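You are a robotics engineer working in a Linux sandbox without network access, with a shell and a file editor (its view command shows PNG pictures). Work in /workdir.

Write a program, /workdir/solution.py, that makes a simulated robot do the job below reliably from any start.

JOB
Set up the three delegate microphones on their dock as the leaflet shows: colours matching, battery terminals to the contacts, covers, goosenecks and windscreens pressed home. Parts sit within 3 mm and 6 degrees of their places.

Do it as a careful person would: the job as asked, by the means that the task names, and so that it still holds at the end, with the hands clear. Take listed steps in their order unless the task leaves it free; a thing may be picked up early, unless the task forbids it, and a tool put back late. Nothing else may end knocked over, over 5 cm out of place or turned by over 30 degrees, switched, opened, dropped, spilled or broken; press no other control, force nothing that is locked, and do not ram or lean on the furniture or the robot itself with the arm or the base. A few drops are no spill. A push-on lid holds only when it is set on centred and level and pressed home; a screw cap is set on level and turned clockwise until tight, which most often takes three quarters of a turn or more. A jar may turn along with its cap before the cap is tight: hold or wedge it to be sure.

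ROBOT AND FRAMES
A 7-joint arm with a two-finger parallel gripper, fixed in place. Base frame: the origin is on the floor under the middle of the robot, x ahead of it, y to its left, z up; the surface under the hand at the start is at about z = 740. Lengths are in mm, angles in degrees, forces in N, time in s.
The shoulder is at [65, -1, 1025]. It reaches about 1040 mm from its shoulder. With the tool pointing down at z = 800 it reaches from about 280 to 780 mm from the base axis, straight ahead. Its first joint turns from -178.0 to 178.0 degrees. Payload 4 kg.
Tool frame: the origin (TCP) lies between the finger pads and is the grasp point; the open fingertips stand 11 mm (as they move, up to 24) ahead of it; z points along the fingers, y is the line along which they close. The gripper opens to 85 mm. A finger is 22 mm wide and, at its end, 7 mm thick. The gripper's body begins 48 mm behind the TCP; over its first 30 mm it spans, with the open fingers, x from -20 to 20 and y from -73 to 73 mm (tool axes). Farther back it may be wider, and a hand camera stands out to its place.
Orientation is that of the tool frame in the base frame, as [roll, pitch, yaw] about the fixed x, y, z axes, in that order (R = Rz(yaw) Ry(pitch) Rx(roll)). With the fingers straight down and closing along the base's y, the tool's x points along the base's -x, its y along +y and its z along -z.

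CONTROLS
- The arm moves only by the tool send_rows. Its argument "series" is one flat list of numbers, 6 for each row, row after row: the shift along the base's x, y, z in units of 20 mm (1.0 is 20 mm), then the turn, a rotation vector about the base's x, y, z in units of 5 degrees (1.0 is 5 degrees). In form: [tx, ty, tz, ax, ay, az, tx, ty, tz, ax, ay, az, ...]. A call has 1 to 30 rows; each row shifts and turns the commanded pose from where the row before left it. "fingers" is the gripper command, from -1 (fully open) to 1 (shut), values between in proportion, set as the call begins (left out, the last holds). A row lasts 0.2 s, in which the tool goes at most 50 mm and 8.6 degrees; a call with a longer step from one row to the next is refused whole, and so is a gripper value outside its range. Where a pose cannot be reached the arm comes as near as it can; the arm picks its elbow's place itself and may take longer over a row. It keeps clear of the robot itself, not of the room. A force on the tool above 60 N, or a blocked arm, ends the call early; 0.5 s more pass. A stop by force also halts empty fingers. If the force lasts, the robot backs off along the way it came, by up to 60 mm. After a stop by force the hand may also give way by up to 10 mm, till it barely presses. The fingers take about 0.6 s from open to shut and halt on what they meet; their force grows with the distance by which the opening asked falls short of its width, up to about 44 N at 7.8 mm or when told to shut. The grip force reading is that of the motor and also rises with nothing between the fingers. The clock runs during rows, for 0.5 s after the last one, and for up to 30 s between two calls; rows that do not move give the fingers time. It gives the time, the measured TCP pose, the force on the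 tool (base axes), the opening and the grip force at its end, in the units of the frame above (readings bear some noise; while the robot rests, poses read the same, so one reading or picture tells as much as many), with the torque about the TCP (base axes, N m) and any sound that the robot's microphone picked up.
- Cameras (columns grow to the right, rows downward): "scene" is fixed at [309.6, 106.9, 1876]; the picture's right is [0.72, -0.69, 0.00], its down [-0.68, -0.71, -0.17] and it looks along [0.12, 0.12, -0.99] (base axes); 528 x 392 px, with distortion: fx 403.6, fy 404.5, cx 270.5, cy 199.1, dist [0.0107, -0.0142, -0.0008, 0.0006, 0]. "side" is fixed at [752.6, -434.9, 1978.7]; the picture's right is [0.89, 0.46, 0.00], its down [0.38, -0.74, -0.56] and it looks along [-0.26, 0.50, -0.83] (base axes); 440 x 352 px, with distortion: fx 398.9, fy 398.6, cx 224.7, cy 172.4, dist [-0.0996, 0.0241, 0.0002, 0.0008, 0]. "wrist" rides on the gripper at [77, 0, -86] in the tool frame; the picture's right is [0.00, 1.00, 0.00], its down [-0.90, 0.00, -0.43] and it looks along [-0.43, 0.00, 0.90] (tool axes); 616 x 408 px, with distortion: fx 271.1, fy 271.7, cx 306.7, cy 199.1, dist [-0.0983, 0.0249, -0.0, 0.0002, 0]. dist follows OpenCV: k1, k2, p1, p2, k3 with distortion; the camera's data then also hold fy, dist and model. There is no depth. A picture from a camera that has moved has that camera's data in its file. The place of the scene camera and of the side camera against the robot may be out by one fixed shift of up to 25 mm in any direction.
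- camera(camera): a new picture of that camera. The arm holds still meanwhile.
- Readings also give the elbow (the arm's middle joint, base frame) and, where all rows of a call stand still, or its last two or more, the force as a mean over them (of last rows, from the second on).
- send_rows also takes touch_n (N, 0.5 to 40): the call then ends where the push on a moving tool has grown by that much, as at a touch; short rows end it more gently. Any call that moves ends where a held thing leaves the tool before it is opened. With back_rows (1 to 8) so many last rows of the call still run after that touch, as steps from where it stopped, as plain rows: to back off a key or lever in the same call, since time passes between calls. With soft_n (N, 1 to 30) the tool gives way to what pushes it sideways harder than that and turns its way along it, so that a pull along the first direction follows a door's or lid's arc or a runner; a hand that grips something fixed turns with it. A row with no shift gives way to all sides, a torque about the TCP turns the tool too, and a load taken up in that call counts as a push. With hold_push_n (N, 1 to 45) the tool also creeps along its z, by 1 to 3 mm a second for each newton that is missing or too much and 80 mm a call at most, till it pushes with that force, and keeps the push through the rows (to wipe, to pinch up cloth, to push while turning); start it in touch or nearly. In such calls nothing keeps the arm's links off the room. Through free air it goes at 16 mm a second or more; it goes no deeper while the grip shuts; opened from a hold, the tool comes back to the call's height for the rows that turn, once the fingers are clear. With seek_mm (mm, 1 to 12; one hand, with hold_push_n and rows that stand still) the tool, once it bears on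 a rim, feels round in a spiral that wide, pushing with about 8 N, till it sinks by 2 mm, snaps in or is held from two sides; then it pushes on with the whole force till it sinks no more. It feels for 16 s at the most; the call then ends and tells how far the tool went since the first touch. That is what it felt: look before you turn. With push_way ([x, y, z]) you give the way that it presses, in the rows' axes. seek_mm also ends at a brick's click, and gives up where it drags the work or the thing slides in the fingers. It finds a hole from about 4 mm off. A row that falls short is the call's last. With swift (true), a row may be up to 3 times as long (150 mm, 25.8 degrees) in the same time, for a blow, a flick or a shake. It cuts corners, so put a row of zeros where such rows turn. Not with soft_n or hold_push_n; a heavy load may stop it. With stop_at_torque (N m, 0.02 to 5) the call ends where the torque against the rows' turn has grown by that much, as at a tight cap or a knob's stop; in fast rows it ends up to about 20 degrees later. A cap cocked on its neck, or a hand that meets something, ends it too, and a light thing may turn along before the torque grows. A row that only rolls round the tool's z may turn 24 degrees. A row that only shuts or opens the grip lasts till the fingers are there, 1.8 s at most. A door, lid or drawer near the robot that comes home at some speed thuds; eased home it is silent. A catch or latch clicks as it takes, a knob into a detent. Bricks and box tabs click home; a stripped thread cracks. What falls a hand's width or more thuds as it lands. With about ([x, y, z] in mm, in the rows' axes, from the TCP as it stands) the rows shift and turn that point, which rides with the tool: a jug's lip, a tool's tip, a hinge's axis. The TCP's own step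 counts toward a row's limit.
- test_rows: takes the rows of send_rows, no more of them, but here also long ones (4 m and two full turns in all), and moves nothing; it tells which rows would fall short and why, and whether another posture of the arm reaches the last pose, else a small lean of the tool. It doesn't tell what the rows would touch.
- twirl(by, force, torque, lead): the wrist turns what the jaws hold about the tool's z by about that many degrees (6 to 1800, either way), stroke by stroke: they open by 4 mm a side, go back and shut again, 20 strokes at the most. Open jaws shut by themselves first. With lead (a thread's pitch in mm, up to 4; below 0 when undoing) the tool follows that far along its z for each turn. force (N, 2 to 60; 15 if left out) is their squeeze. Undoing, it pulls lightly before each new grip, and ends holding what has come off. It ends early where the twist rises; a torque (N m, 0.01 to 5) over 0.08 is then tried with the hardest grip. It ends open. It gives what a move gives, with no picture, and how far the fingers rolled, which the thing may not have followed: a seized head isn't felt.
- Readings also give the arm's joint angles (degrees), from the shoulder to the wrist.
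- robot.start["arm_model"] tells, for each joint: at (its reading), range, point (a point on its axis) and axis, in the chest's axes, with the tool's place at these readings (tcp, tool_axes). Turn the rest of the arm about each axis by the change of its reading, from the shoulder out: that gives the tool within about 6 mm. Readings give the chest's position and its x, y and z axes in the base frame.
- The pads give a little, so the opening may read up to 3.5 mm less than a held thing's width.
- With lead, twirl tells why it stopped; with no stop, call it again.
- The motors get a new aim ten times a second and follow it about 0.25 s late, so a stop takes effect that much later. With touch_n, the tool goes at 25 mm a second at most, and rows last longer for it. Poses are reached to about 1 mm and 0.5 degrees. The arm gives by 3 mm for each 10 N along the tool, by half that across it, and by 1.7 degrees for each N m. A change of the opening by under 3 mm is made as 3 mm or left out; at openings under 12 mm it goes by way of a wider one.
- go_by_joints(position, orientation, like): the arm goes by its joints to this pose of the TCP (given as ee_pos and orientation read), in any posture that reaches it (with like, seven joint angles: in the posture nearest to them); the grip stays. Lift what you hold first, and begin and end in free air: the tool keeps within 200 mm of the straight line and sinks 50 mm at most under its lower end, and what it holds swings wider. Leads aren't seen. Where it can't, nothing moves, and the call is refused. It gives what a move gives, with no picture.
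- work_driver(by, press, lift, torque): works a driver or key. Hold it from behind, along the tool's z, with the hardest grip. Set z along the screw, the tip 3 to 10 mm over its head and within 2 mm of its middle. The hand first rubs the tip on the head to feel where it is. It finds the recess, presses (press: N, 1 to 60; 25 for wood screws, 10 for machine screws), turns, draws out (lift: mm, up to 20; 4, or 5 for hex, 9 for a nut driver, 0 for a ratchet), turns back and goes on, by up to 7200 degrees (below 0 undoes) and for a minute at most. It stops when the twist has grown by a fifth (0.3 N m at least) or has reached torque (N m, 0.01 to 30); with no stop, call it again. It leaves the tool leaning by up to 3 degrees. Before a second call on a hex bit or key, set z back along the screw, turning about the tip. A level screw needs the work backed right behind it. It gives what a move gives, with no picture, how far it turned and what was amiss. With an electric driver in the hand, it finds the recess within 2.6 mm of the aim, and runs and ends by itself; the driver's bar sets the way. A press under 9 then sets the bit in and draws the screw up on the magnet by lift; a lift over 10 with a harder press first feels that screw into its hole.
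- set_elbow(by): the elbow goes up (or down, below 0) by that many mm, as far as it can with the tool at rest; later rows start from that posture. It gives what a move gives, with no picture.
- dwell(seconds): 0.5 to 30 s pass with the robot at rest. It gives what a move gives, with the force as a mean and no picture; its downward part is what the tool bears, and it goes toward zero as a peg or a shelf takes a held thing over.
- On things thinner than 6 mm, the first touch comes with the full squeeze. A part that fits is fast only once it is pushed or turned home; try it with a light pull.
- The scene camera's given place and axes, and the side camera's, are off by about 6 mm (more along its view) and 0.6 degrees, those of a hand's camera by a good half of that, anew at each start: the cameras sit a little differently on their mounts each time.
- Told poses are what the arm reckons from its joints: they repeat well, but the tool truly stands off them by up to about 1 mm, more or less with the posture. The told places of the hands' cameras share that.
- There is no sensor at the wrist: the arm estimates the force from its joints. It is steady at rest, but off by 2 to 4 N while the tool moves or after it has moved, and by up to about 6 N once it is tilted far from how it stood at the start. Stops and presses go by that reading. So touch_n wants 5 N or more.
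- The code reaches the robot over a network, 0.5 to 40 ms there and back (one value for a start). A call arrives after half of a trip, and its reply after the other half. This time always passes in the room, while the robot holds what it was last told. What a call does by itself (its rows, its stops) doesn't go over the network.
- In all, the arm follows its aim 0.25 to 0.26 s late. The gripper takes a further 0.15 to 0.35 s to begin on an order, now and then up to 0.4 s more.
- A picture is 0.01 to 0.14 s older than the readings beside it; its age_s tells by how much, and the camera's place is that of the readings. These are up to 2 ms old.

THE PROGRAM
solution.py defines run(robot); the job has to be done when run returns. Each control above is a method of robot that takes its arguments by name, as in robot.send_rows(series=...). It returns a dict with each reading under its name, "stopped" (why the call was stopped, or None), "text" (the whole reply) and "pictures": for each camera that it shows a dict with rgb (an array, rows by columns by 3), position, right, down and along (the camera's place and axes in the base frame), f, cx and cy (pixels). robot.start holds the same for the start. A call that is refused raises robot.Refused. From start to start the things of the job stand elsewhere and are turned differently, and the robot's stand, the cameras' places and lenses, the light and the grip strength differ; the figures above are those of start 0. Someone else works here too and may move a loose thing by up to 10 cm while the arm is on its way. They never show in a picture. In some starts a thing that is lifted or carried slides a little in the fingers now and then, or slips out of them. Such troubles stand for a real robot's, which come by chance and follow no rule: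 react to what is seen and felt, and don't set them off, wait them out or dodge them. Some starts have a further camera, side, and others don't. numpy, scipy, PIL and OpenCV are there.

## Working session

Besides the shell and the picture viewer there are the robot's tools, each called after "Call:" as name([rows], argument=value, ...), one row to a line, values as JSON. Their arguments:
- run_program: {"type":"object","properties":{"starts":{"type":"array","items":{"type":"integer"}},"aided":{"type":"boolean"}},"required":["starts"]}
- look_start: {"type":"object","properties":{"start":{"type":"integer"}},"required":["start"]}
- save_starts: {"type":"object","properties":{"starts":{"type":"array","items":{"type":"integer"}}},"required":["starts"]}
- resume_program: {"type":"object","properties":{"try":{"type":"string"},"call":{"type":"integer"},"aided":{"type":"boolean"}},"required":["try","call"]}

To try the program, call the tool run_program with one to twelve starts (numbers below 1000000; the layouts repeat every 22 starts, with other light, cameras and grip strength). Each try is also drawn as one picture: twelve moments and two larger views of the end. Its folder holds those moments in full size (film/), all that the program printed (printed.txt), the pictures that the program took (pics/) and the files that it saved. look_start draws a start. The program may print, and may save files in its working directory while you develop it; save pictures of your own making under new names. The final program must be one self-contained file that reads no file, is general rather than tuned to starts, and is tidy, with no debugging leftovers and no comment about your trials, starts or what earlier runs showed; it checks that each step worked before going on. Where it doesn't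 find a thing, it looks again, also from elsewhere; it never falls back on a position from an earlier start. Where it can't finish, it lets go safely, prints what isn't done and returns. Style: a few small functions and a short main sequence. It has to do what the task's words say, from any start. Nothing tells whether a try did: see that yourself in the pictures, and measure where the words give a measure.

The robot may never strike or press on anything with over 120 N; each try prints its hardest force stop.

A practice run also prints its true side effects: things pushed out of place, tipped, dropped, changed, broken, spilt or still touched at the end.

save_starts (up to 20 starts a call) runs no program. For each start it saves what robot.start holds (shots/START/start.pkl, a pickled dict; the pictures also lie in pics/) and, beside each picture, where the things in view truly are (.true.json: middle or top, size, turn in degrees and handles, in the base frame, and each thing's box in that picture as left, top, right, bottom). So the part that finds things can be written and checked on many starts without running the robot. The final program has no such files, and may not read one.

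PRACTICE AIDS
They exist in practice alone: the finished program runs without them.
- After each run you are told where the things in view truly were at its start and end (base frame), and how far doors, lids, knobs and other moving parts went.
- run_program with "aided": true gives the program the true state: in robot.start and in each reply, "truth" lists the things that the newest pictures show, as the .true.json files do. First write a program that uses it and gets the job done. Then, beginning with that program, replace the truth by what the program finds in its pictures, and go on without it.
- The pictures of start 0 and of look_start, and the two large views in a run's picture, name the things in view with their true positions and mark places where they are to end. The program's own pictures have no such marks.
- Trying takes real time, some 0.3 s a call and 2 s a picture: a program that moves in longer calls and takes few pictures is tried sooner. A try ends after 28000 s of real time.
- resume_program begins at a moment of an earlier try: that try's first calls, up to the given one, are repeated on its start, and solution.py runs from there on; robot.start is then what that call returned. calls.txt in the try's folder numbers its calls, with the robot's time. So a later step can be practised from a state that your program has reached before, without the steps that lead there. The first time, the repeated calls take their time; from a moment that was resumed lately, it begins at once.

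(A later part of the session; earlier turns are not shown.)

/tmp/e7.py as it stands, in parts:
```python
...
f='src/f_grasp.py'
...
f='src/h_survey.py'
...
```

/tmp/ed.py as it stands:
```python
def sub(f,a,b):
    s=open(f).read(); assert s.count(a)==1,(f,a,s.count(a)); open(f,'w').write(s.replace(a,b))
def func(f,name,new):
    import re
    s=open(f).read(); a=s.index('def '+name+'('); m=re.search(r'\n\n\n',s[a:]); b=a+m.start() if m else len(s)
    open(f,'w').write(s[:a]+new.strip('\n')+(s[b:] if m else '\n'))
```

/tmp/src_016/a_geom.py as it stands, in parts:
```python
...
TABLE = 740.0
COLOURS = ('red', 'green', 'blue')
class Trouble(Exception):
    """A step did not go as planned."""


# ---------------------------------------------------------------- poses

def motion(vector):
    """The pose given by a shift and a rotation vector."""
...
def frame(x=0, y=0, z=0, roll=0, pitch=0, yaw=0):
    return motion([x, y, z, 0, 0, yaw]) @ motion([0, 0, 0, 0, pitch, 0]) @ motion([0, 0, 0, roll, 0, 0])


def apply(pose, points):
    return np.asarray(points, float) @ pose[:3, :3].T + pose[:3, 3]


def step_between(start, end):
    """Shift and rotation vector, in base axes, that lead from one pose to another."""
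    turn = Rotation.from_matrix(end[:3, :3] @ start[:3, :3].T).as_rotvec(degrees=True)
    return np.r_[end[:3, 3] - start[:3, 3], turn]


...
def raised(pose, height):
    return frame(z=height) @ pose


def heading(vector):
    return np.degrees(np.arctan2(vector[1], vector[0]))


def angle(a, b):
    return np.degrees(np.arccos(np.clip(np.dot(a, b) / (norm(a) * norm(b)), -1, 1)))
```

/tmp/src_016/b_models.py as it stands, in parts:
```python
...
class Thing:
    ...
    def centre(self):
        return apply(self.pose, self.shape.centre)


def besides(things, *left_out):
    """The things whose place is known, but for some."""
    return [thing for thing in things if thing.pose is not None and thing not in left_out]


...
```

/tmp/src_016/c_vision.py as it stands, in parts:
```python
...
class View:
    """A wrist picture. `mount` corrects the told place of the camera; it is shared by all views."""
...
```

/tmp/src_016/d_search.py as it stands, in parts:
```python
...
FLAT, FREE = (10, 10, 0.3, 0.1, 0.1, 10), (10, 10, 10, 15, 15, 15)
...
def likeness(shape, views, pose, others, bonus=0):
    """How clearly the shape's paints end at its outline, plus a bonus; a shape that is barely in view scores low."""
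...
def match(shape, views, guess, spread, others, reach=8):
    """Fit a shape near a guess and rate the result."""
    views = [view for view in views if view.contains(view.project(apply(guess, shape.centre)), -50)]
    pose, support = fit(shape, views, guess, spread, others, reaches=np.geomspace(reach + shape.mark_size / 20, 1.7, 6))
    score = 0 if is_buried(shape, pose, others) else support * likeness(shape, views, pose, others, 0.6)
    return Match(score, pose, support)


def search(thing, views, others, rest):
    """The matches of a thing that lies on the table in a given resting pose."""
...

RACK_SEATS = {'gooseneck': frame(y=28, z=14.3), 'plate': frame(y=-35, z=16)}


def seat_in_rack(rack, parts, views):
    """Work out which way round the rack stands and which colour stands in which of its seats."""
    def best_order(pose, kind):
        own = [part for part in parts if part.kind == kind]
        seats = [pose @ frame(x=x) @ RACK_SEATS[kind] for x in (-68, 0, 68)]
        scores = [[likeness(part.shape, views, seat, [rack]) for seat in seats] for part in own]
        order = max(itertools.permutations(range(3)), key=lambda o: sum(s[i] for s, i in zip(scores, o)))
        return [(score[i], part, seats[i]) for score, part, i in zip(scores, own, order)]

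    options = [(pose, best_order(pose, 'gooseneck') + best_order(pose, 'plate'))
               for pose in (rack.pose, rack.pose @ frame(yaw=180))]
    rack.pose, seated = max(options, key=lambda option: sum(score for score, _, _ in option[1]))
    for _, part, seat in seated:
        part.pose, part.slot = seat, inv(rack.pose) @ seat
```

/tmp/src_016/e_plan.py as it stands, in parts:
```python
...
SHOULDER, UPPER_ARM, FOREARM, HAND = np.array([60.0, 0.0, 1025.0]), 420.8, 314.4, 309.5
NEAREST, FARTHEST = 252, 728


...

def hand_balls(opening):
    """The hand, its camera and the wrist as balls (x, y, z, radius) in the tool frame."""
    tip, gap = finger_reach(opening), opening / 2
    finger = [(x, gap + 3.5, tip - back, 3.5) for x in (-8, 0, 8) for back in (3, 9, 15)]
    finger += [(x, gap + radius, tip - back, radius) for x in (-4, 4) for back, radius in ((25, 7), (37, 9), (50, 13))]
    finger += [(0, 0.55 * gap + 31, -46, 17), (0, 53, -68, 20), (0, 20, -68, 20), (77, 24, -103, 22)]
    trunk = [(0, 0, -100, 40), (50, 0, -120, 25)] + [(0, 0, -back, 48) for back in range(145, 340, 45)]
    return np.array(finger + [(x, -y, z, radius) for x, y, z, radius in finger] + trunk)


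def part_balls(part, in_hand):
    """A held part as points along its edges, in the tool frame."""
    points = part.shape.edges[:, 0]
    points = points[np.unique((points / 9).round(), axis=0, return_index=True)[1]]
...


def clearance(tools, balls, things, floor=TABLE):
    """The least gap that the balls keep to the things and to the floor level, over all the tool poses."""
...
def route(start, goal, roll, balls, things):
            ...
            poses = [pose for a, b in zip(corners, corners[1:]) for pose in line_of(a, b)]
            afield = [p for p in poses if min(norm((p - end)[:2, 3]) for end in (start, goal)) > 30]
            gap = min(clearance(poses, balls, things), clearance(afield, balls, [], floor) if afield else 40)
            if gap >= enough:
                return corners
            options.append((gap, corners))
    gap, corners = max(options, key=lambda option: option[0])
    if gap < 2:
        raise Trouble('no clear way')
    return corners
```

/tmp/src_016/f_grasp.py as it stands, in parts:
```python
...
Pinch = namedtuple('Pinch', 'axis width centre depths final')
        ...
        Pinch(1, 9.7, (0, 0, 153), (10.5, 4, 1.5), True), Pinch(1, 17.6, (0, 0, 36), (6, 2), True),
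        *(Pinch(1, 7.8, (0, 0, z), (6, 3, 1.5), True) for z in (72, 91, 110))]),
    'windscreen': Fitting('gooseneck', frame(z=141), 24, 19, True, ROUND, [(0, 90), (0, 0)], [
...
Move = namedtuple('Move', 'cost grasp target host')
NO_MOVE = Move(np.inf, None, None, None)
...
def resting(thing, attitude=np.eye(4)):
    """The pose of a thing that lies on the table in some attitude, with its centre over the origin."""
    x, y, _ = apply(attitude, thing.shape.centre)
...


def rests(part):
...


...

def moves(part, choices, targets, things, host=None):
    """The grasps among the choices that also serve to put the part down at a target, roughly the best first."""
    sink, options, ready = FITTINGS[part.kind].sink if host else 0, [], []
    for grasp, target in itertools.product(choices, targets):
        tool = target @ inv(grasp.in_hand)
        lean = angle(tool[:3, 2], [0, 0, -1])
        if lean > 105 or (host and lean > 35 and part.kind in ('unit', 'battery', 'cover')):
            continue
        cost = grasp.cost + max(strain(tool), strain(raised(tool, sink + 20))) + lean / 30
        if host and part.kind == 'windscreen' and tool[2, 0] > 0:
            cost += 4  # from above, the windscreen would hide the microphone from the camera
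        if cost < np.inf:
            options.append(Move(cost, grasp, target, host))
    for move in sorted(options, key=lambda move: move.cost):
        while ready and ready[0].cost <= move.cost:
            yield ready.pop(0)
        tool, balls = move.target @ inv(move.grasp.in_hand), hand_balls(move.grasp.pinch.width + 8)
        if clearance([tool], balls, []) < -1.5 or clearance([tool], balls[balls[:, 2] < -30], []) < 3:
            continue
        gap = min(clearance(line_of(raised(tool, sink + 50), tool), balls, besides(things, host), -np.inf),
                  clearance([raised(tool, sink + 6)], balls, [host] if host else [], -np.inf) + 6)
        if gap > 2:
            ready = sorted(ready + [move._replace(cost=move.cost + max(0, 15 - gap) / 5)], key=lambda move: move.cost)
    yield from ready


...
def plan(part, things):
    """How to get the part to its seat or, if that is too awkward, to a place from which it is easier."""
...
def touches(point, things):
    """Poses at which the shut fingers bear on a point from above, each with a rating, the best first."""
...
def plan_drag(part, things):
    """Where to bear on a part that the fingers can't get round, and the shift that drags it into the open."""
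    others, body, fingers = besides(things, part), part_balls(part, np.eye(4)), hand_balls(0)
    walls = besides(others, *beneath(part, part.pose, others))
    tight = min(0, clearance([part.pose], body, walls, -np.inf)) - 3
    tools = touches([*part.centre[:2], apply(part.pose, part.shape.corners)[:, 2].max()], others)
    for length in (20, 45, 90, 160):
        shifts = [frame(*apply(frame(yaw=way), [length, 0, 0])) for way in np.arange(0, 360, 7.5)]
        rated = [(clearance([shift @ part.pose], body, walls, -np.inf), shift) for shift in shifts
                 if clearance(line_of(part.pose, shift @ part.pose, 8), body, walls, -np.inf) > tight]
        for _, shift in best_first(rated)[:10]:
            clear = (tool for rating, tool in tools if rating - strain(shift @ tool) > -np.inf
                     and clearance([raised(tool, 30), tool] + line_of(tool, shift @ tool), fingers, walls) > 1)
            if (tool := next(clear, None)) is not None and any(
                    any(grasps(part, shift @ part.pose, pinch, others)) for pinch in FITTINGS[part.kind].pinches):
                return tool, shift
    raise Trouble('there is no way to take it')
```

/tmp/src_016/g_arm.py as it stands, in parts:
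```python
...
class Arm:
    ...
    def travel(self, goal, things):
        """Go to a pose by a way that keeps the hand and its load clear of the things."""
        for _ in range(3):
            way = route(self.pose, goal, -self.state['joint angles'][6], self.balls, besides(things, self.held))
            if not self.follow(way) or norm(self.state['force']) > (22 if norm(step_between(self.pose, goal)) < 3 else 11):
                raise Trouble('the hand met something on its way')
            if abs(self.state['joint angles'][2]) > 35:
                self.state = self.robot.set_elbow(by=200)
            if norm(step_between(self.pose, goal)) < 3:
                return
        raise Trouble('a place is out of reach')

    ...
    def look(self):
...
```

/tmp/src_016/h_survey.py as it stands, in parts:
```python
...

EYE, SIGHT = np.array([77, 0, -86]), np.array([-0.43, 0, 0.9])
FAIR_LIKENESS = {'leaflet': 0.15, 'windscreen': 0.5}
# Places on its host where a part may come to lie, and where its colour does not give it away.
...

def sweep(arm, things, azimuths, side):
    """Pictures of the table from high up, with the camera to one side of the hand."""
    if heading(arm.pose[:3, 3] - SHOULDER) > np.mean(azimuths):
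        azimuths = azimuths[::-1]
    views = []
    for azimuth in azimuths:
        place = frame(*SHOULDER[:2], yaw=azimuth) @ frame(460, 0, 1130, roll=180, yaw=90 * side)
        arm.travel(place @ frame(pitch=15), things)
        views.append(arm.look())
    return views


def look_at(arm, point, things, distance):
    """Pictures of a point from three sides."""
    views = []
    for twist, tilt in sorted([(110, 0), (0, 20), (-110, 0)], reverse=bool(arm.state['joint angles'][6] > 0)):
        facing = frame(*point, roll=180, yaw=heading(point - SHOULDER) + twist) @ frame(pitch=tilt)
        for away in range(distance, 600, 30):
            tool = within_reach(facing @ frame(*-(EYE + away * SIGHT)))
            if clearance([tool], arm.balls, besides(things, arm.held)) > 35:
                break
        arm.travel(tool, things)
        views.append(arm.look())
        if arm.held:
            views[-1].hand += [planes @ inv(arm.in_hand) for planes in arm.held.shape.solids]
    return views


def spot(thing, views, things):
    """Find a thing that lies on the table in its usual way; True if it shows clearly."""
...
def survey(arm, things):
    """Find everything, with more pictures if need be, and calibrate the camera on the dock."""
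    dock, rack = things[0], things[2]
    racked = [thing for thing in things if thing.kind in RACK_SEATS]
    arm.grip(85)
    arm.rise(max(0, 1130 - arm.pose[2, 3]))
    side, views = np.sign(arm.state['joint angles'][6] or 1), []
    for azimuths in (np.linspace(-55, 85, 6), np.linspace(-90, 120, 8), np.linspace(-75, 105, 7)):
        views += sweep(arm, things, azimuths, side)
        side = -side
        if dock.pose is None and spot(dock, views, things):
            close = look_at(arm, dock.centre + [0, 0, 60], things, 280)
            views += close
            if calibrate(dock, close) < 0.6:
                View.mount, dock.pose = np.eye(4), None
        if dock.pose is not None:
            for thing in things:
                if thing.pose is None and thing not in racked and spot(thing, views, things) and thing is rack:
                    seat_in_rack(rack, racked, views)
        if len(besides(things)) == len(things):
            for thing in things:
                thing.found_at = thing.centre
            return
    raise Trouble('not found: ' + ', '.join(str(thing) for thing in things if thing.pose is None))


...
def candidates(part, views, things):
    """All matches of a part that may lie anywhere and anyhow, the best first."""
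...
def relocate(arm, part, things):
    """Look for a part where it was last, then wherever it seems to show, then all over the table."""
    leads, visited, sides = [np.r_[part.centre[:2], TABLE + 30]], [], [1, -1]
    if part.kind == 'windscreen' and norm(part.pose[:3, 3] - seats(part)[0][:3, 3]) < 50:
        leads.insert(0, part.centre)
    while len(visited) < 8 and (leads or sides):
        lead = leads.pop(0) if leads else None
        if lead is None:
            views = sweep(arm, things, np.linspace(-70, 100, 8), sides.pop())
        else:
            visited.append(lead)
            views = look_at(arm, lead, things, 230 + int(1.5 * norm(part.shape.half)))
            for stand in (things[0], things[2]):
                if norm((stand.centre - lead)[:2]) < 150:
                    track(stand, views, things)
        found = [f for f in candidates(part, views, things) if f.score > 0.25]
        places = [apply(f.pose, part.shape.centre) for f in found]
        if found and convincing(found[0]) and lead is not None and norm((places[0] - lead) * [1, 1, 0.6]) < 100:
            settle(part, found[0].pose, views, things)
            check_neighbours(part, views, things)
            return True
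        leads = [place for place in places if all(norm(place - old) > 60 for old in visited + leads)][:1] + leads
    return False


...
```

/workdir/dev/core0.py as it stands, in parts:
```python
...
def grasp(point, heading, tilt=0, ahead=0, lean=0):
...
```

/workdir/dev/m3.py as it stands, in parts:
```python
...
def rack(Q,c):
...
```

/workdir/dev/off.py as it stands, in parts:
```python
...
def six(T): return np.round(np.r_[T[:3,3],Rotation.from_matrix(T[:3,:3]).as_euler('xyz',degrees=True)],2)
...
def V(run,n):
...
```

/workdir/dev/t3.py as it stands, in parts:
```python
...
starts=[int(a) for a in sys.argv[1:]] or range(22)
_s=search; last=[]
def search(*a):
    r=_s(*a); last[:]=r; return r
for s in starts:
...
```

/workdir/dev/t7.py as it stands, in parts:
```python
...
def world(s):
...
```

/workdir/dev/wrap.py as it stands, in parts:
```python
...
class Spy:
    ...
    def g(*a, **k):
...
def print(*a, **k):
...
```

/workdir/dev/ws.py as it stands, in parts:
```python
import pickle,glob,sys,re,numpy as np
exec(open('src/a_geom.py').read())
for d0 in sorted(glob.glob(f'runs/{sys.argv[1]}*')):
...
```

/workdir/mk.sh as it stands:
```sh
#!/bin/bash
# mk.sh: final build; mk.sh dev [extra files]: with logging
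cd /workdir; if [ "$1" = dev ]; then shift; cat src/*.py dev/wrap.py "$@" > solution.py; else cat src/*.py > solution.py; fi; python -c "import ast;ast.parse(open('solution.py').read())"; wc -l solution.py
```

```bash
cd /workdir; cat > /tmp/e.py <<'E'
exec(open('/tmp/ed.py').read())
s=open('src/d_search.py').read()
s=s[:s.index('def seat_in_rack')]+'''def spot_rack(rack, parts, views, others):
    """Find the rack by what stands in it, and work out which colour stands in which of its seats."""
    def best_order(pose, kind):
        own = [part for part in parts if part.kind == kind]
        seats = [pose @ frame(x=x) @ RACK_SEATS[kind] for x in (-68, 0, 68)]
        scores = [[likeness(part.shape, views, seat, []) for seat in seats] for part in own]
        order = max(itertools.permutations(range(3)), key=lambda o: sum(s[i] for s, i in zip(scores, o)))
        return [(score[i], part, seats[i]) for score, part, i in zip(scores, own, order)]

    rated = []
    for found, spin in itertools.product(search(rack, views, others, resting(rack)), (0, 180)):
        pose = found.pose @ frame(yaw=spin)
        seated = best_order(pose, 'gooseneck') + best_order(pose, 'plate')
        rated.append((np.mean([score for score, _, _ in seated]), pose, seated))
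    for score, pose, seated in best_first(rated)[:1]:
        if score > 0.2:
            rack.pose = pose
            for _, part, seat in seated:
                part.pose, part.slot = seat, inv(pose) @ seat
'''
open('src/d_search.py','w').write(s)
sub('src/h_survey.py','''                if thing.pose is None and thing not in racked and spot(thing, views, things) and thing is rack:
                    seat_in_rack(rack, racked, views)
''','''                if thing.pose is None and thing is rack:
                    spot_rack(rack, racked, views, besides(things))
                elif thing.pose is None and thing not in racked:
                    spot(thing, views, things)
''')
E
cat /tmp/ed.py; python /tmp/e.py; cat > dev/t12.py <<'E'
# offline survey on logged runs
exec(open('/workdir/dev/off.py').read())
_bf=best_first; last=[]
def best_first(r):
    r=_bf(r); last[:]=r; return r
for run in sys.argv[1:]:
    run=run.split('/')[-1]; t0=time.time()
    try: v=V(run,10)
    except Exception as e: print(run,'no views'); continue
    ref={k:t.pose for k,t in v.T.items()}; mount=View.mount
    views=[V(run,n) for n in range(1,10)]; View.mount=mount; things=v.things; rack=things[2]
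    for t in things: t.pose=None
    things[0].pose=ref['dock',None]; things[1].pose=ref['leaflet',None]
    racked=[t for t in things if t.kind in RACK_SEATS]
    spot_rack(rack,racked,views,besides(things))
    oth=[r[0] for r in last if norm(step_between(r[1],last[0][1]))>30]
    print(run,'%.2f/%.2f'%(last[0][0],max(oth+[0])),np.round([s[0] for s in last[0][2]],2),'dev',[round(norm((t.pose-ref[t.kind,t.colour])[:3,3])) for t in racked] if rack.pose is not None else None,'t%.0f'%(time.time()-t0),flush=True)
E
export OMP_NUM_THREADS=1 OPENBLAS_NUM_THREADS=1; (python dev/t12.py runs/013* runs/014_start3[5-9] > /tmp/o1 2>&1 &) ; python dev/t12.py runs/015* runs/016* > /tmp/o2 2>&1; sleep 30; cat /tmp/o1 /tmp/o2
```

```text
def sub(f,a,b):
    s=open(f).read(); assert s.count(a)==1,(f,a,s.count(a)); open(f,'w').write(s.replace(a,b))
def func(f,name,new):
    import re
    s=open(f).read(); a=s.index('def '+name+'('); m=re.search(r'\n\n\n',s[a:]); b=a+m.start() if m else len(s)
    open(f,'w').write(s[:a]+new.strip('\n')+(s[b:] if m else '\n'))
013_start22 0.69/0.03 [0.68 0.65 0.77 0.68 0.7  0.66] dev [0, 0, 0, 0, 0, 0] t6
013_start23 0.69/0.03 [0.58 0.55 0.64 0.76 0.84 0.74] dev [0, 0, 0, 0, 0, 0] t4
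013_start25 0.54/0.29 [0.5  0.47 0.48 0.74 0.66 0.42] dev [0, 0, 0, 0, 0, 0] t5
013_start26 0.72/0.04 [0.65 0.62 0.66 0.73 0.89 0.77] dev [0, 0, 0, 0, 0, 0] t5
013_start27 0.64/0.08 [0.5  0.45 0.62 0.82 0.73 0.74] dev [0, 0, 0, 0, 0, 0] t3
013_start28 0.46/0.04 [0.64 0.46 0.56 0.75 0.19 0.18] dev [0, 0, 0, 0, 0, 0] t3
013_start29 0.52/0.03 [0.6  0.42 0.59 0.68 0.43 0.39] dev [0, 0, 0, 0, 0, 0] t6
013_start30 0.72/0.04 [0.69 0.68 0.66 0.88 0.72 0.67] dev [0, 0, 0, 0, 0, 0] t5
013_start31 0.50/0.02 [0.62 0.55 0.61 0.72 0.26 0.23] dev [0, 0, 0, 0, 0, 0] t5
013_start32 0.70/0.05 [0.56 0.58 0.71 0.82 0.83 0.72] dev [0, 0, 0, 0, 0, 0] t5
013_start33 0.64/0.02 [0.64 0.48 0.62 0.75 0.65 0.72] dev [0, 0, 0, 0, 0, 0] t6
013_start34 0.59/0.03 [0.68 0.61 0.61 0.57 0.57 0.49] dev [0, 0, 0, 0, 0, 0] t5
014_start35 0.50/0.03 [0.58 0.56 0.6  0.47 0.42 0.4 ] dev [0, 0, 0, 0, 0, 0] t4
014_start36 0.43/0.03 [0.45 0.44 0.54 0.33 0.46 0.34] dev [0, 0, 0, 0, 0, 0] t4
014_start37 0.39/0.03 [0.47 0.36 0.42 0.57 0.28 0.23] dev [0, 0, 0, 0, 0, 0] t3
014_start38 0.46/0.02 [0.57 0.38 0.6  0.72 0.31 0.19] dev [0, 0, 0, 0, 0, 0] t3
014_start39 0.63/0.01 [0.55 0.51 0.54 0.72 0.74 0.7 ] dev [0, 0, 0, 0, 0, 0] t3
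015_start40 0.41/0.02 [0.56 0.48 0.57 0.5  0.22 0.11] dev [0, 0, 0, 0, 0, 0] t4
015_start41 0.53/0.07 [0.53 0.51 0.55 0.8  0.47 0.35] dev [0, 0, 0, 0, 0, 0] t3
015_start42 0.60/0.02 [0.62 0.54 0.68 0.77 0.46 0.51] dev [0, 0, 0, 0, 0, 0] t4
015_start43 0.71/0.05 [0.71 0.6  0.69 0.9  0.63 0.72] dev [0, 0, 0, 0, 0, 0] t4
015_start44 0.71/0.05 [0.68 0.62 0.72 0.86 0.7  0.7 ] dev [0, 0, 0, 0, 0, 0] t4
015_start45 0.67/0.03 [0.65 0.59 0.69 0.75 0.72 0.59] dev [0, 0, 0, 0, 0, 0] t4
015_start46 0.52/0.05 [0.54 0.39 0.51 0.67 0.55 0.45] dev [0, 0, 0, 0, 0, 0] t5
015_start47 0.66/0.15 [0.63 0.58 0.71 0.83 0.71 0.49] dev [0, 0, 0, 0, 0, 0] t5
016_start48 0.72/0.02 [0.63 0.55 0.66 0.85 0.88 0.72] dev [0, 0, 0, 0, 0, 0] t4
016_start49 0.53/0.06 [0.48 0.38 0.56 0.73 0.5  0.51] dev [0, 0, 0, 0, 0, 0] t4
016_start50 0.69/0.04 [0.67 0.67 0.71 0.75 0.68 0.65] dev [0, 0, 0, 0, 0, 0] t3
016_start51 0.58/0.07 [0.54 0.43 0.57 0.67 0.66 0.61] dev [0, 0, 0, 0, 0, 0] t7
016_start52 0.75/0.03 [0.74 0.67 0.68 0.73 0.85 0.8 ] dev [0, 0, 0, 0, 0, 0] t5
016_start53 0.08/0.01 [-0.04 -0.02 -0.02  0.33  0.1   0.1 ] dev None t5
```

```bash
cd /workdir; cat > /tmp/e.py <<'E'
exec(open('/tmp/ed.py').read())
func('src/d_search.py','spot_rack','''def rack_guesses(rack, parts, views, others):
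    """Poses at which the rack may stand, going by its wood and by any two goosenecks that stand upright."""
    seat = RACK_SEATS['gooseneck']
    feet = [found.pose[:2, 3] for part in parts if part.kind == 'gooseneck'
            for found in best_first(search(part, views, others, raised(seat, TABLE)))[:1]]
    guesses = [frame(*a, TABLE, yaw=heading(b - a)) @ frame(x, -seat[1, 3])
               for a, b in itertools.combinations(feet, 2) for x in (0, RACK_PITCH)]
    guesses += [guess @ frame(y=2 * seat[1, 3]) for guess in guesses]
    found = [match(rack.shape, views, guess, FLAT, others, 2) for guess in guesses]
    return [f.pose @ frame(yaw=spin) for f in found + search(rack, views, others, resting(rack)) for spin in (0, 180)]


def spot_rack(rack, parts, views, others):
    """Find the rack by what stands in it, and work out which colour stands in which of its seats."""
    def best_order(pose, kind):
        own = [part for part in parts if part.kind == kind]
        seats = [pose @ frame(x=i * RACK_PITCH) @ RACK_SEATS[kind] for i in (-1, 0, 1)]
        scores = [[likeness(part.shape, views, seat, []) for seat in seats] for part in own]
        order = max(itertools.permutations(range(3)), key=lambda o: sum(s[i] for s, i in zip(scores, o)))
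        return [(score[i], part, seats[i]) for score, part, i in zip(scores, own, order)]

    rated = []
    for pose in rack_guesses(rack, parts, views, others):
        seated = best_order(pose, 'gooseneck') + best_order(pose, 'plate')
        rated.append((np.mean([score for score, _, _ in seated]), pose, seated))
    for score, pose, seated in best_first(rated)[:1]:
        if score > 0.25:
            rack.pose = pose
            for _, part, seat in seated:
                part.pose, part.slot = seat, inv(pose) @ seat
''')
sub('src/d_search.py',"RACK_SEATS = {'gooseneck': frame(y=28, z=14.3), 'plate': frame(y=-35, z=16)}","RACK_PITCH, RACK_SEATS = 68, {'gooseneck': frame(y=28, z=14.3), 'plate': frame(y=-35, z=16)}")
E
python /tmp/e.py; cp dev/t12.py /tmp/t12b.py; cat > /tmp/pre.py <<'E'
s=open('/tmp/t12b.py').read().replace("_bf=best_first","_s=search\nsearch=lambda th,*a: [] if th.kind=='rack' else _s(th,*a)\n_bf=best_first")
open('/tmp/t12b.py','w').write(s)
E
python /tmp/pre.py
export OMP_NUM_THREADS=1 OPENBLAS_NUM_THREADS=1; (python /tmp/t12b.py runs/013* runs/014_start3[5-9] > /tmp/o1 2>&1 &) ; python /tmp/t12b.py runs/015* runs/016* > /tmp/o2 2>&1; sleep 60; cat /tmp/o1 /tmp/o2 | sed -E 's/\[0\.[^]]*\]//' | paste - - 
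```

```text
013_start22 0.69/0.34  dev [0, 0, 0, 0, 0, 0] t22	013_start23 0.69/0.30  dev [0, 0, 0, 0, 0, 0] t21
013_start25 0.54/0.35  dev [0, 0, 0, 0, 0, 0] t23	013_start26 0.72/0.48  dev [0, 0, 0, 0, 0, 0] t25
013_start27 0.64/0.43  dev [0, 0, 0, 0, 0, 0] t22	013_start28 0.46/0.34  dev [0, 0, 0, 0, 0, 0] t22
013_start29 0.52/0.34  dev [0, 0, 0, 0, 0, 0] t25	013_start30 0.72/0.43  dev [0, 0, 0, 0, 0, 0] t23
013_start31 0.50/0.27  dev [0, 0, 0, 0, 0, 0] t24	013_start32 0.70/0.37  dev [0, 0, 0, 0, 0, 0] t24
013_start33 0.64/0.43  dev [0, 0, 0, 0, 0, 0] t22	013_start34 0.59/0.30  dev [0, 0, 0, 0, 0, 0] t23
014_start35 0.50/0.34  dev [0, 0, 0, 0, 0, 0] t21	014_start36 0.42/0.23  dev [0, 0, 0, 0, 0, 0] t20
014_start37 0.39/0.27  dev [0, 0, 0, 0, 0, 0] t20	014_start38 0.46/0.18  dev [0, 0, 0, 0, 0, 0] t20
015_start40 0.41/0.15  dev [0, 0, 0, 0, 0, 0] t24	015_start41 0.53/0.27  dev [0, 0, 0, 0, 0, 0] t19
015_start42 0.60/0.34  dev [0, 0, 0, 0, 0, 0] t21	015_start43 0.71/0.33  dev [0, 0, 0, 0, 0, 0] t21
015_start44 0.71/0.41  dev [0, 0, 0, 0, 0, 0] t21	015_start45 0.66/0.27  dev [0, 0, 0, 0, 0, 0] t22
015_start46 0.51/0.29  dev [0, 0, 0, 0, 0, 0] t25	015_start47 0.66/0.42  dev [0, 0, 0, 0, 0, 0] t23
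016_start48 0.72/0.44  dev [0, 0, 0, 0, 0, 0] t24	016_start49 0.53/0.31  dev [0, 0, 0, 0, 0, 0] t23
016_start50 0.69/0.43  dev [0, 0, 0, 0, 0, 0] t21	016_start51 0.58/0.40  dev [0, 0, 0, 0, 0, 0] t23
016_start52 0.75/0.49  dev [0, 0, 0, 0, 0, 0] t21	016_start53 0.55/0.23  dev [1201, 1254, 1107, 1337, 1185, 1238] t23
```

```bash
cd /workdir; cat > /tmp/e.py <<'E'
exec(open('/tmp/ed.py').read())
sub('src/a_geom.py','''    """A step did not go as planned."""
''','''    """A step did not go as planned."""


class OutOfReach(Trouble):
    """The arm can't get to a place."""
''')
sub('src/e_plan.py',"raise Trouble('no clear way')","raise OutOfReach('there is no clear way')")
sub('src/g_arm.py',"raise Trouble('a place is out of reach')","raise OutOfReach('a place is out of reach')")
sub('src/e_plan.py',"NEAREST, FARTHEST = 252, 728\n","NEAREST, FARTHEST, WIDEST = 252, 728, 105\nEYE, SIGHT = np.array([77, 0, -86]), np.array([-0.43, 0, 0.9])\n")
sub('src/h_survey.py',"EYE, SIGHT = np.array([77, 0, -86]), np.array([-0.43, 0, 0.9])\n","")
sub('src/h_survey.py','''def sweep(arm''','''def look_from(arm, tool, things):
    """A picture from a pose, or from as near to it as the arm gets."""
    with suppress(OutOfReach):
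        arm.travel(tool, things)
    view = arm.look()
    if arm.held:
        view.hand += [planes @ inv(arm.in_hand) for planes in arm.held.shape.solids]
    return view


def sweep(arm''')
sub('src/h_survey.py','''    views = []
    for azimuth in azimuths:
        place = frame(*SHOULDER[:2], yaw=azimuth) @ frame(460, 0, 1130, roll=180, yaw=90 * side)
        arm.travel(place @ frame(pitch=15), things)
        views.append(arm.look())
    return views
''','''    outlook = frame(460, 0, 1130, roll=180, yaw=90 * side) @ frame(pitch=15)
    return [look_from(arm, frame(*SHOULDER[:2], yaw=azimuth) @ outlook, things) for azimuth in azimuths]
''')
sub('src/h_survey.py','''        arm.travel(tool, things)
        views.append(arm.look())
        if arm.held:
            views[-1].hand += [planes @ inv(arm.in_hand) for planes in arm.held.shape.solids]
''','''        views.append(look_from(arm, tool, things))
''')
sub('src/h_survey.py',"np.linspace(-90, 120, 8), np.linspace(-75, 105, 7))","np.linspace(-90, WIDEST, 8), np.linspace(-75, 95, 7))")
sub('src/h_survey.py','''        found = [f for f in candidates(part, views, things) if f.score > 0.25]
''','''        found = [f for f in candidates(part, views, things) if f.score > 0.25 and is_workable(f.pose[:3, 3])]
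''')
sub('src/e_plan.py','''def hand_balls(''','''def is_workable(point):
    """Whether a point on the table is neither too far off, nor at the robot's foot or behind it."""
    offset = (point - SHOULDER)[:2]
    return 170 < norm(offset) < 1000 and abs(heading(offset)) < WIDEST + 5


def hand_balls(''')
sub('src/f_grasp.py','''for z in (72, 91, 110))]),''','''for z in (72, 91, 110)), Pinch(1, 12, (0, 0, 10), (6, 3), False)]),''')
sub('src/f_grasp.py','''    tools = touches([*part.centre[:2], apply(part.pose, part.shape.corners)[:, 2].max()], others)
''','''    x, y, _ = apply(part.pose, part.shape.mark) if part.kind == 'gooseneck' else part.centre
    tools = touches([x, y, apply(part.pose, part.shape.corners)[:, 2].max()], others)
''')
sub('src/f_grasp.py','''        if host and part.kind == 'windscreen' and tool[2, 0] > 0:
            cost += 4  # from above, the windscreen would hide the microphone from the camera
        if cost < np.inf:
            options.append(Move(cost, grasp, target, host))
''','''        if cost < np.inf:
            options.append(Move(cost + 4 * bool(host and hides_seat(part, tool, target)), grasp, target, host))
''')
sub('src/f_grasp.py','''def moves(part''','''def hides_seat(part, tool, seat):
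    """Whether a seat can't be seen from the hand that is about to bring the part there."""
    if part.kind == 'windscreen':
        return tool[2, 0] > 0  # from above, the windscreen covers the microphone
    x, _, z = apply(inv(raised(tool, 6)), seat[:3, 3]) - EYE
    return part.kind == 'gooseneck' and not -6 < heading([z, -x]) < 45


def moves(part''')
E
python /tmp/e.py; cat dev/t9.py | head -40; cat dev/t10.py | head -30
```

```text
exec(open('dev/t7.py').read().split("if __name__")[0])
rng=np.random.default_rng(int(sys.argv[1]))
# lowest pad corner check
for tilt in (-57,-32,32,57):
    p=Pinch(0,26.4,(0,0,0),(4,),True); tool,ahead=tilted(frame(roll=180),p,tilt,4,2.0)
    print(tilt,round(ahead,1),apply(tool,[(x,0,finger_reach(26.4)) for x in (-11,11)])[:,2].round(1),apply(inv(tool),[0,0,0]).round(1))
CASES=[('unit',(90,0)),('unit',(0,90)),('unit',(0,180)),('battery',(0,90)),('battery',(0,180)),('battery',(90,0)),('cover',(0,180)),('cover',(0,155)),('cover',(158,0)),('gooseneck',(0,90)),('gooseneck',(0,0)),('windscreen',(0,0)),('plate',(90,0)),('plate',(-90,0))]
for s in [int(a) for a in sys.argv[2:]]:
    line=f'{s}:\n'
    for k,rest in CASES:
        T=world(s); things=list(T.values()); part=T[k,'green']; t0=time.time()
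        for o in things:
            if o is part: break
            if o.host: o.pose=seats(o)[0]; o.done=True
        part.origin=part.pose; xy=part.centre[:2]
        for _ in range(200):
            pose=frame(*(xy+rng.normal(0,50,2)),yaw=rng.uniform(0,360))@resting(part,frame(roll=rest[0],pitch=rest[1]))
            if clearance([pose],part_balls(part,np.eye(4)),besides(things,part),-np.inf)>3: break
        part.pose=pose; line+=f'  {k}{rest} r{norm(part.centre[:2]-SHOULDER[:2]):.0f}'
        for i in range(4):
            try: m=plan(part,things)
            except Trouble as e: line+=f' <{e}>'; break
            tool=m.target@inv(m.grasp.in_hand)
            line+=' | %.0f'%m.cost+'[%.0f/%.0f]'%(angle(m.grasp.tool[:3,2],[0,0,-1]),angle(tool[:3,2],[0,0,-1]))+f' ax{m.grasp.pinch.axis}'+('' if m.host else ' STAGE%s'%six(m.target)[3:5].round())
            if m.host: break
            part.pose=m.target
            if 20<angle(m.target[:3,2],[0,0,1])<70: part.pose=frame(*part.centre[:2],yaw=six(m.target)[5])@resting(part)
        line+=' t%.0f\n'%(time.time()-t0)
    print(line,flush=True)
# random awkward resting places: is there a plan?
exec(open('dev/t7.py').read().split("if __name__")[0])
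rng=np.random.default_rng(int(sys.argv[1]))
REST={'unit':[(0,0),(0,90),(0,180)],'battery':[(0,0),(0,90),(0,180),(90,0)],'cover':[(0,0),(0,155),(158,0)],'gooseneck':[(0,90)],'windscreen':[(0,90),(0,0)],'plate':[(90,0)]}
for it in range(int(sys.argv[2])):
    s=rng.integers(22); k=rng.choice(list(REST),p=[.1,.18,.18,.18,.18,.18]); T=world(s); things=list(T.values()); part=T[k,rng.choice(COLOURS)]; t0=time.time()
    for o in things:
        if o is part: break
        if o.host: o.pose=seats(o)[0]; o.done=True
    part.origin=part.pose; rest=REST[k][rng.integers(len(REST[k]))]; others=besides(things,part); balls=part_balls(part,np.eye(4)); balls[:,3]=0
    for _ in range(3000):
        where=rng.choice(['table','dock','rack'],p=[.45,.4,.15]); base=things[2] if where=='rack' or where=='table' and rng.random()<.3 else things[0]
        h={'table':0,'dock':23,'rack':30}[where]; xy=apply(base.pose,rng.uniform(-1,1,3)*(base.shape.half+(50 if where=='table' else -5)))[:2]
        pose=frame(*xy,h,yaw=six(base.pose)[5]+90*rng.integers(4)+rng.normal(0,12))@resting(part,frame(roll=rest[0],pitch=rest[1]))
        c=clearance([pose],balls,[o for o in others if o is not base or where=='table'],-np.inf)
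        if 0<c<6: break
    else: continue
    part.pose=pose; line=f'{s} {part} {rest} {where} {six(inv(base.pose)@pose@frame(*part.shape.centre))[[0,1,5]].round()} r{norm(part.centre[:2]-SHOULDER[:2]):.0f}'
    try: m=plan(part,things); line+=' ok %.0f'%m.cost
    except Trouble as e: line+=' NOWAY'; pickle.dump([(t.kind,t.colour,t.pose,t.done,t.found_at,t.slot,t is part) for t in things],open(f'/tmp/noway{sys.argv[1]}_{it}.pkl','wb'))
    print(line,'t%.0f'%(time.time()-t0),flush=True)
```

```bash
cd /workdir; cat > /tmp/s.py <<'E'
exec(open('dev/t7.py').read().split("if __name__")[0])
v=V('016_start51',84); things=v.things; g=v.T['gooseneck','red']
for t in things: t.found_at=V('016_start51',10).T[t.kind,t.colour].centre
V('016_start51',84); g.origin=g.pose
m=plan(g,things); print(m.cost,m.grasp and (m.grasp.pinch,six(m.grasp.tool)),m.host)
rng=np.random.default_rng(1)
for s in range(0,22,2):
    T=world(s); things=list(T.values()); part=T['gooseneck',rng.choice(COLOURS)]; t0=time.time()
    for o in things:
        if o is part: break
        if o.host: o.pose=seats(o)[0]; o.done=True
    m=plan(part,things); line=f'{s} racked {m.cost:.1f} {hides_seat(part,m.target@inv(m.grasp.in_hand),m.target)} ||'
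    part.origin=part.pose; xy=(part.centre[:2]*2+T['dock',None].centre[:2])/3
    for _ in range(400):
        pose=frame(*(xy+rng.normal(0,90,2)),yaw=rng.uniform(0,360))@rests(part)[0]
        if clearance([pose],part_balls(part,np.eye(4)),besides(things,part),-np.inf)>3: break
    part.pose=pose
    for i in range(3):
        m=plan(part,things)
        if m is NO_MOVE: line+=' NONE'; break
        tool=m.target@inv(m.grasp.in_hand)
        line+=' | %.0f'%m.cost+'[%.0f/%.0f]'%(angle(m.grasp.tool[:3,2],[0,0,-1]),angle(tool[:3,2],[0,0,-1]))+f' z{m.grasp.pinch.centre[2]} camup {tool[2,0]:.1f} hides {hides_seat(part,tool,m.target)}'+('' if m.host else ' STAGE')
        if m.host: break
        part.pose=m.target
    print(line,'t%.0f'%(time.time()-t0),flush=True)
E
OMP_NUM_THREADS=1 python /tmp/s.py
```

```text
8.571110186188676 (Pinch(axis=1, width=12, centre=(0, 0, 10), depths=(6, 3), final=False), array([ 608.43, -378.9 ,  767.25,  180.  ,    0.  ,  -98.72])) None
0 racked 1.7 False || | 8[20/20] z91 camup 0.3 hides True STAGE | 4[20/70] z91 camup -0.9 hides False t16
2 racked 0.0 False || | 6[32/58] z72 camup 0.8 hides False t4
4 racked 0.8 False || | 4[20/70] z91 camup -0.9 hides False t3
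6 racked 0.8 False || | 6[10/80] z72 camup -1.0 hides False t3
8 racked 0.8 False || | 6[45/45] z91 camup -0.7 hides False t3
10 racked 0.0 False || | 8[15/0] z91 camup -0.0 hides True STAGE | 4[0/90] z72 camup -1.0 hides False t12
12 racked 0.0 False || | 6[32/58] z91 camup 0.8 hides False t4
14 racked 0.8 False || | 10[15/0] z72 camup 0.0 hides False STAGE | 4[10/80] z72 camup -1.0 hides False t8
16 racked 0.5 False || | 8[0/0] z153 camup 0.0 hides True STAGE | 4[10/80] z72 camup -1.0 hides False t18
18 racked 0.0 False || | 7[32/58] z72 camup 0.8 hides False t4
20 racked 1.7 False || | 6[32/58] z72 camup 0.8 hides False t3
```

```bash
cd /workdir; cat dev/drop.py dev/state.py dev/goon.py dev/ov.sh
```

```text
# ======== forced drops
_rng = []; _drop = {}; _cmd = [-1.0]; _count = {}
_take = take
def take(arm, part, things, sure):
    if not _rng: _rng.append(np.random.default_rng(int(abs(sum(t.found_at[0] for t in things)) * 1000)))
    r = _rng[0]; n = _count.get(part, 0); _drop.clear()
    if r.random() < (DROP.get(part.kind, 0.4) if n == 0 else 0.1 if n == 1 else 0):
        _drop.update(phase=r.choice(['rise', 'carry', 'seat'], p=[0.25, 0.55, 0.2]), share=r.random(), calls=0, part=part)
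    return _take(arm, part, things, sure)
DROP = {'unit': 0.35, 'battery': 0.6, 'cover': 0.5, 'gooseneck': 0.35, 'windscreen': 0.35, 'plate': 0.4}
_send = Arm.send
def _dropping(arm, steps, **options):
    if 'fingers' in options: _cmd[0] = options['fingers']
    if _drop and arm.held is _drop['part'] and not options:
        _drop['calls'] += 1; c, k = _drop['calls'], None
        if _drop['phase'] == 'rise' and c == 1: k = len(steps) - 1
        if _drop['phase'] == 'carry' and c == 2: k = int(_drop['share'] * (len(steps) - 1))
        if _drop['phase'] == 'seat' and c > 2 and len(steps) < 4: k = 0
        if k is not None:
            part = arm.held; _count[part] = _count.get(part, 0) + 1; log('DROP', part, _drop['phase']); _drop.clear()
            if k: _send(arm, steps[:k])
            arm.held = None; old = _cmd[0]
            _send(arm, (list(steps[k:]) + [np.zeros(6)] * 3)[:3], fingers=float(np.clip(1 - 2 * (arm.opening + 12) / 85, -1, 1)))
            part.pose = arm.pose @ arm.in_hand
            _send(arm, [np.zeros(6)] * 2); _send(arm, [np.zeros(6)], fingers=old)
            arm.held = part if arm.opening > 1 else None
            raise Trouble('forced drop')
    return _send(arm, steps, **options)
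Arm.send = _dropping
_print0 = _print
def _print(*a, **k):
    if 'file' in k or re.search('GAVE|Not done|All three|Stopped|Traceback', str(a[0])): _print0(*a, **k)
import re
# state.py run view : code that restores the belief at a logged view
import sys,glob,pickle,numpy as np
run,n=sys.argv[1],int(sys.argv[2]); f=glob.glob(f'/workdir/runs/{run}*/')[0]
d=pickle.load(open(f+f'v{n:03d}.pkl','rb'))
first=next(x for x in (pickle.load(open(p,'rb')) for p in sorted(glob.glob(f+'v*.pkl'))) if all(t[2] is not None for t in x['things']))
r=lambda p: None if p is None else np.round(p,5).tolist()
print('\n\ndef restore(robot):\n    arm, things = Arm(robot), make_things()')
print('    View.mount = np.array(%r)'%r(d['mount']))
print('    for t, (pose, done, at) in zip(things, %r):'%[(r(t[2]),t[3],r(u[2][:3,3])) for t,u in zip(d['things'],first['things'])])
print('        t.pose, t.done, t.found_at = pose and np.array(pose), done, np.array(at)')
print('    return arm, things, {(t.kind, t.colour): t for t in things}')


_install = install
def install(arm, part, things):
    if part.host.host and not part.host.done: return
    if part.kind == 'cover' and not next(t for t in things if (t.kind, t.colour) == ('battery', part.colour)).done: return
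    try: _install(arm, part, things)
    except Trouble as trouble:
        print('GAVE UP', trouble)
        with suppress(Trouble): free_hand(arm, things)
#!/bin/bash
# ov.sh RUNPREFIX : troubles per part
for f in /workdir/runs/$1*/log.txt; do echo "== $(basename $(dirname $f))"; awk '/^=====/{if(s)print s; s=""; p=$2" "$3} /^DROP/{s=(s?s:p":")" D("$4")"} /^!!!!/{if($0!~/forced drop|All three|Not done/){m=$0; sub(/^[^:]*: /,"",m); m=substr(m,1,20); s=(s?s:p":") (m==pm&&s?"+":" ["m"]"); pm=m}} /^PLAN.*STAGE/{s=(s?s:p":")" S"; pm=""} /HOST False/{s=(s?s:p":")" h"} /RELOCATED False/{s=(s?s:p":")" NOTFOUND"} END{if(s)print s}' $f | cut -c1-250; done
```

```bash
cd /workdir; rm -rf /tmp/src_017; cp -r src /tmp/src_017; ./mk.sh dev dev/goon.py
```

```text
1607 solution.py
```

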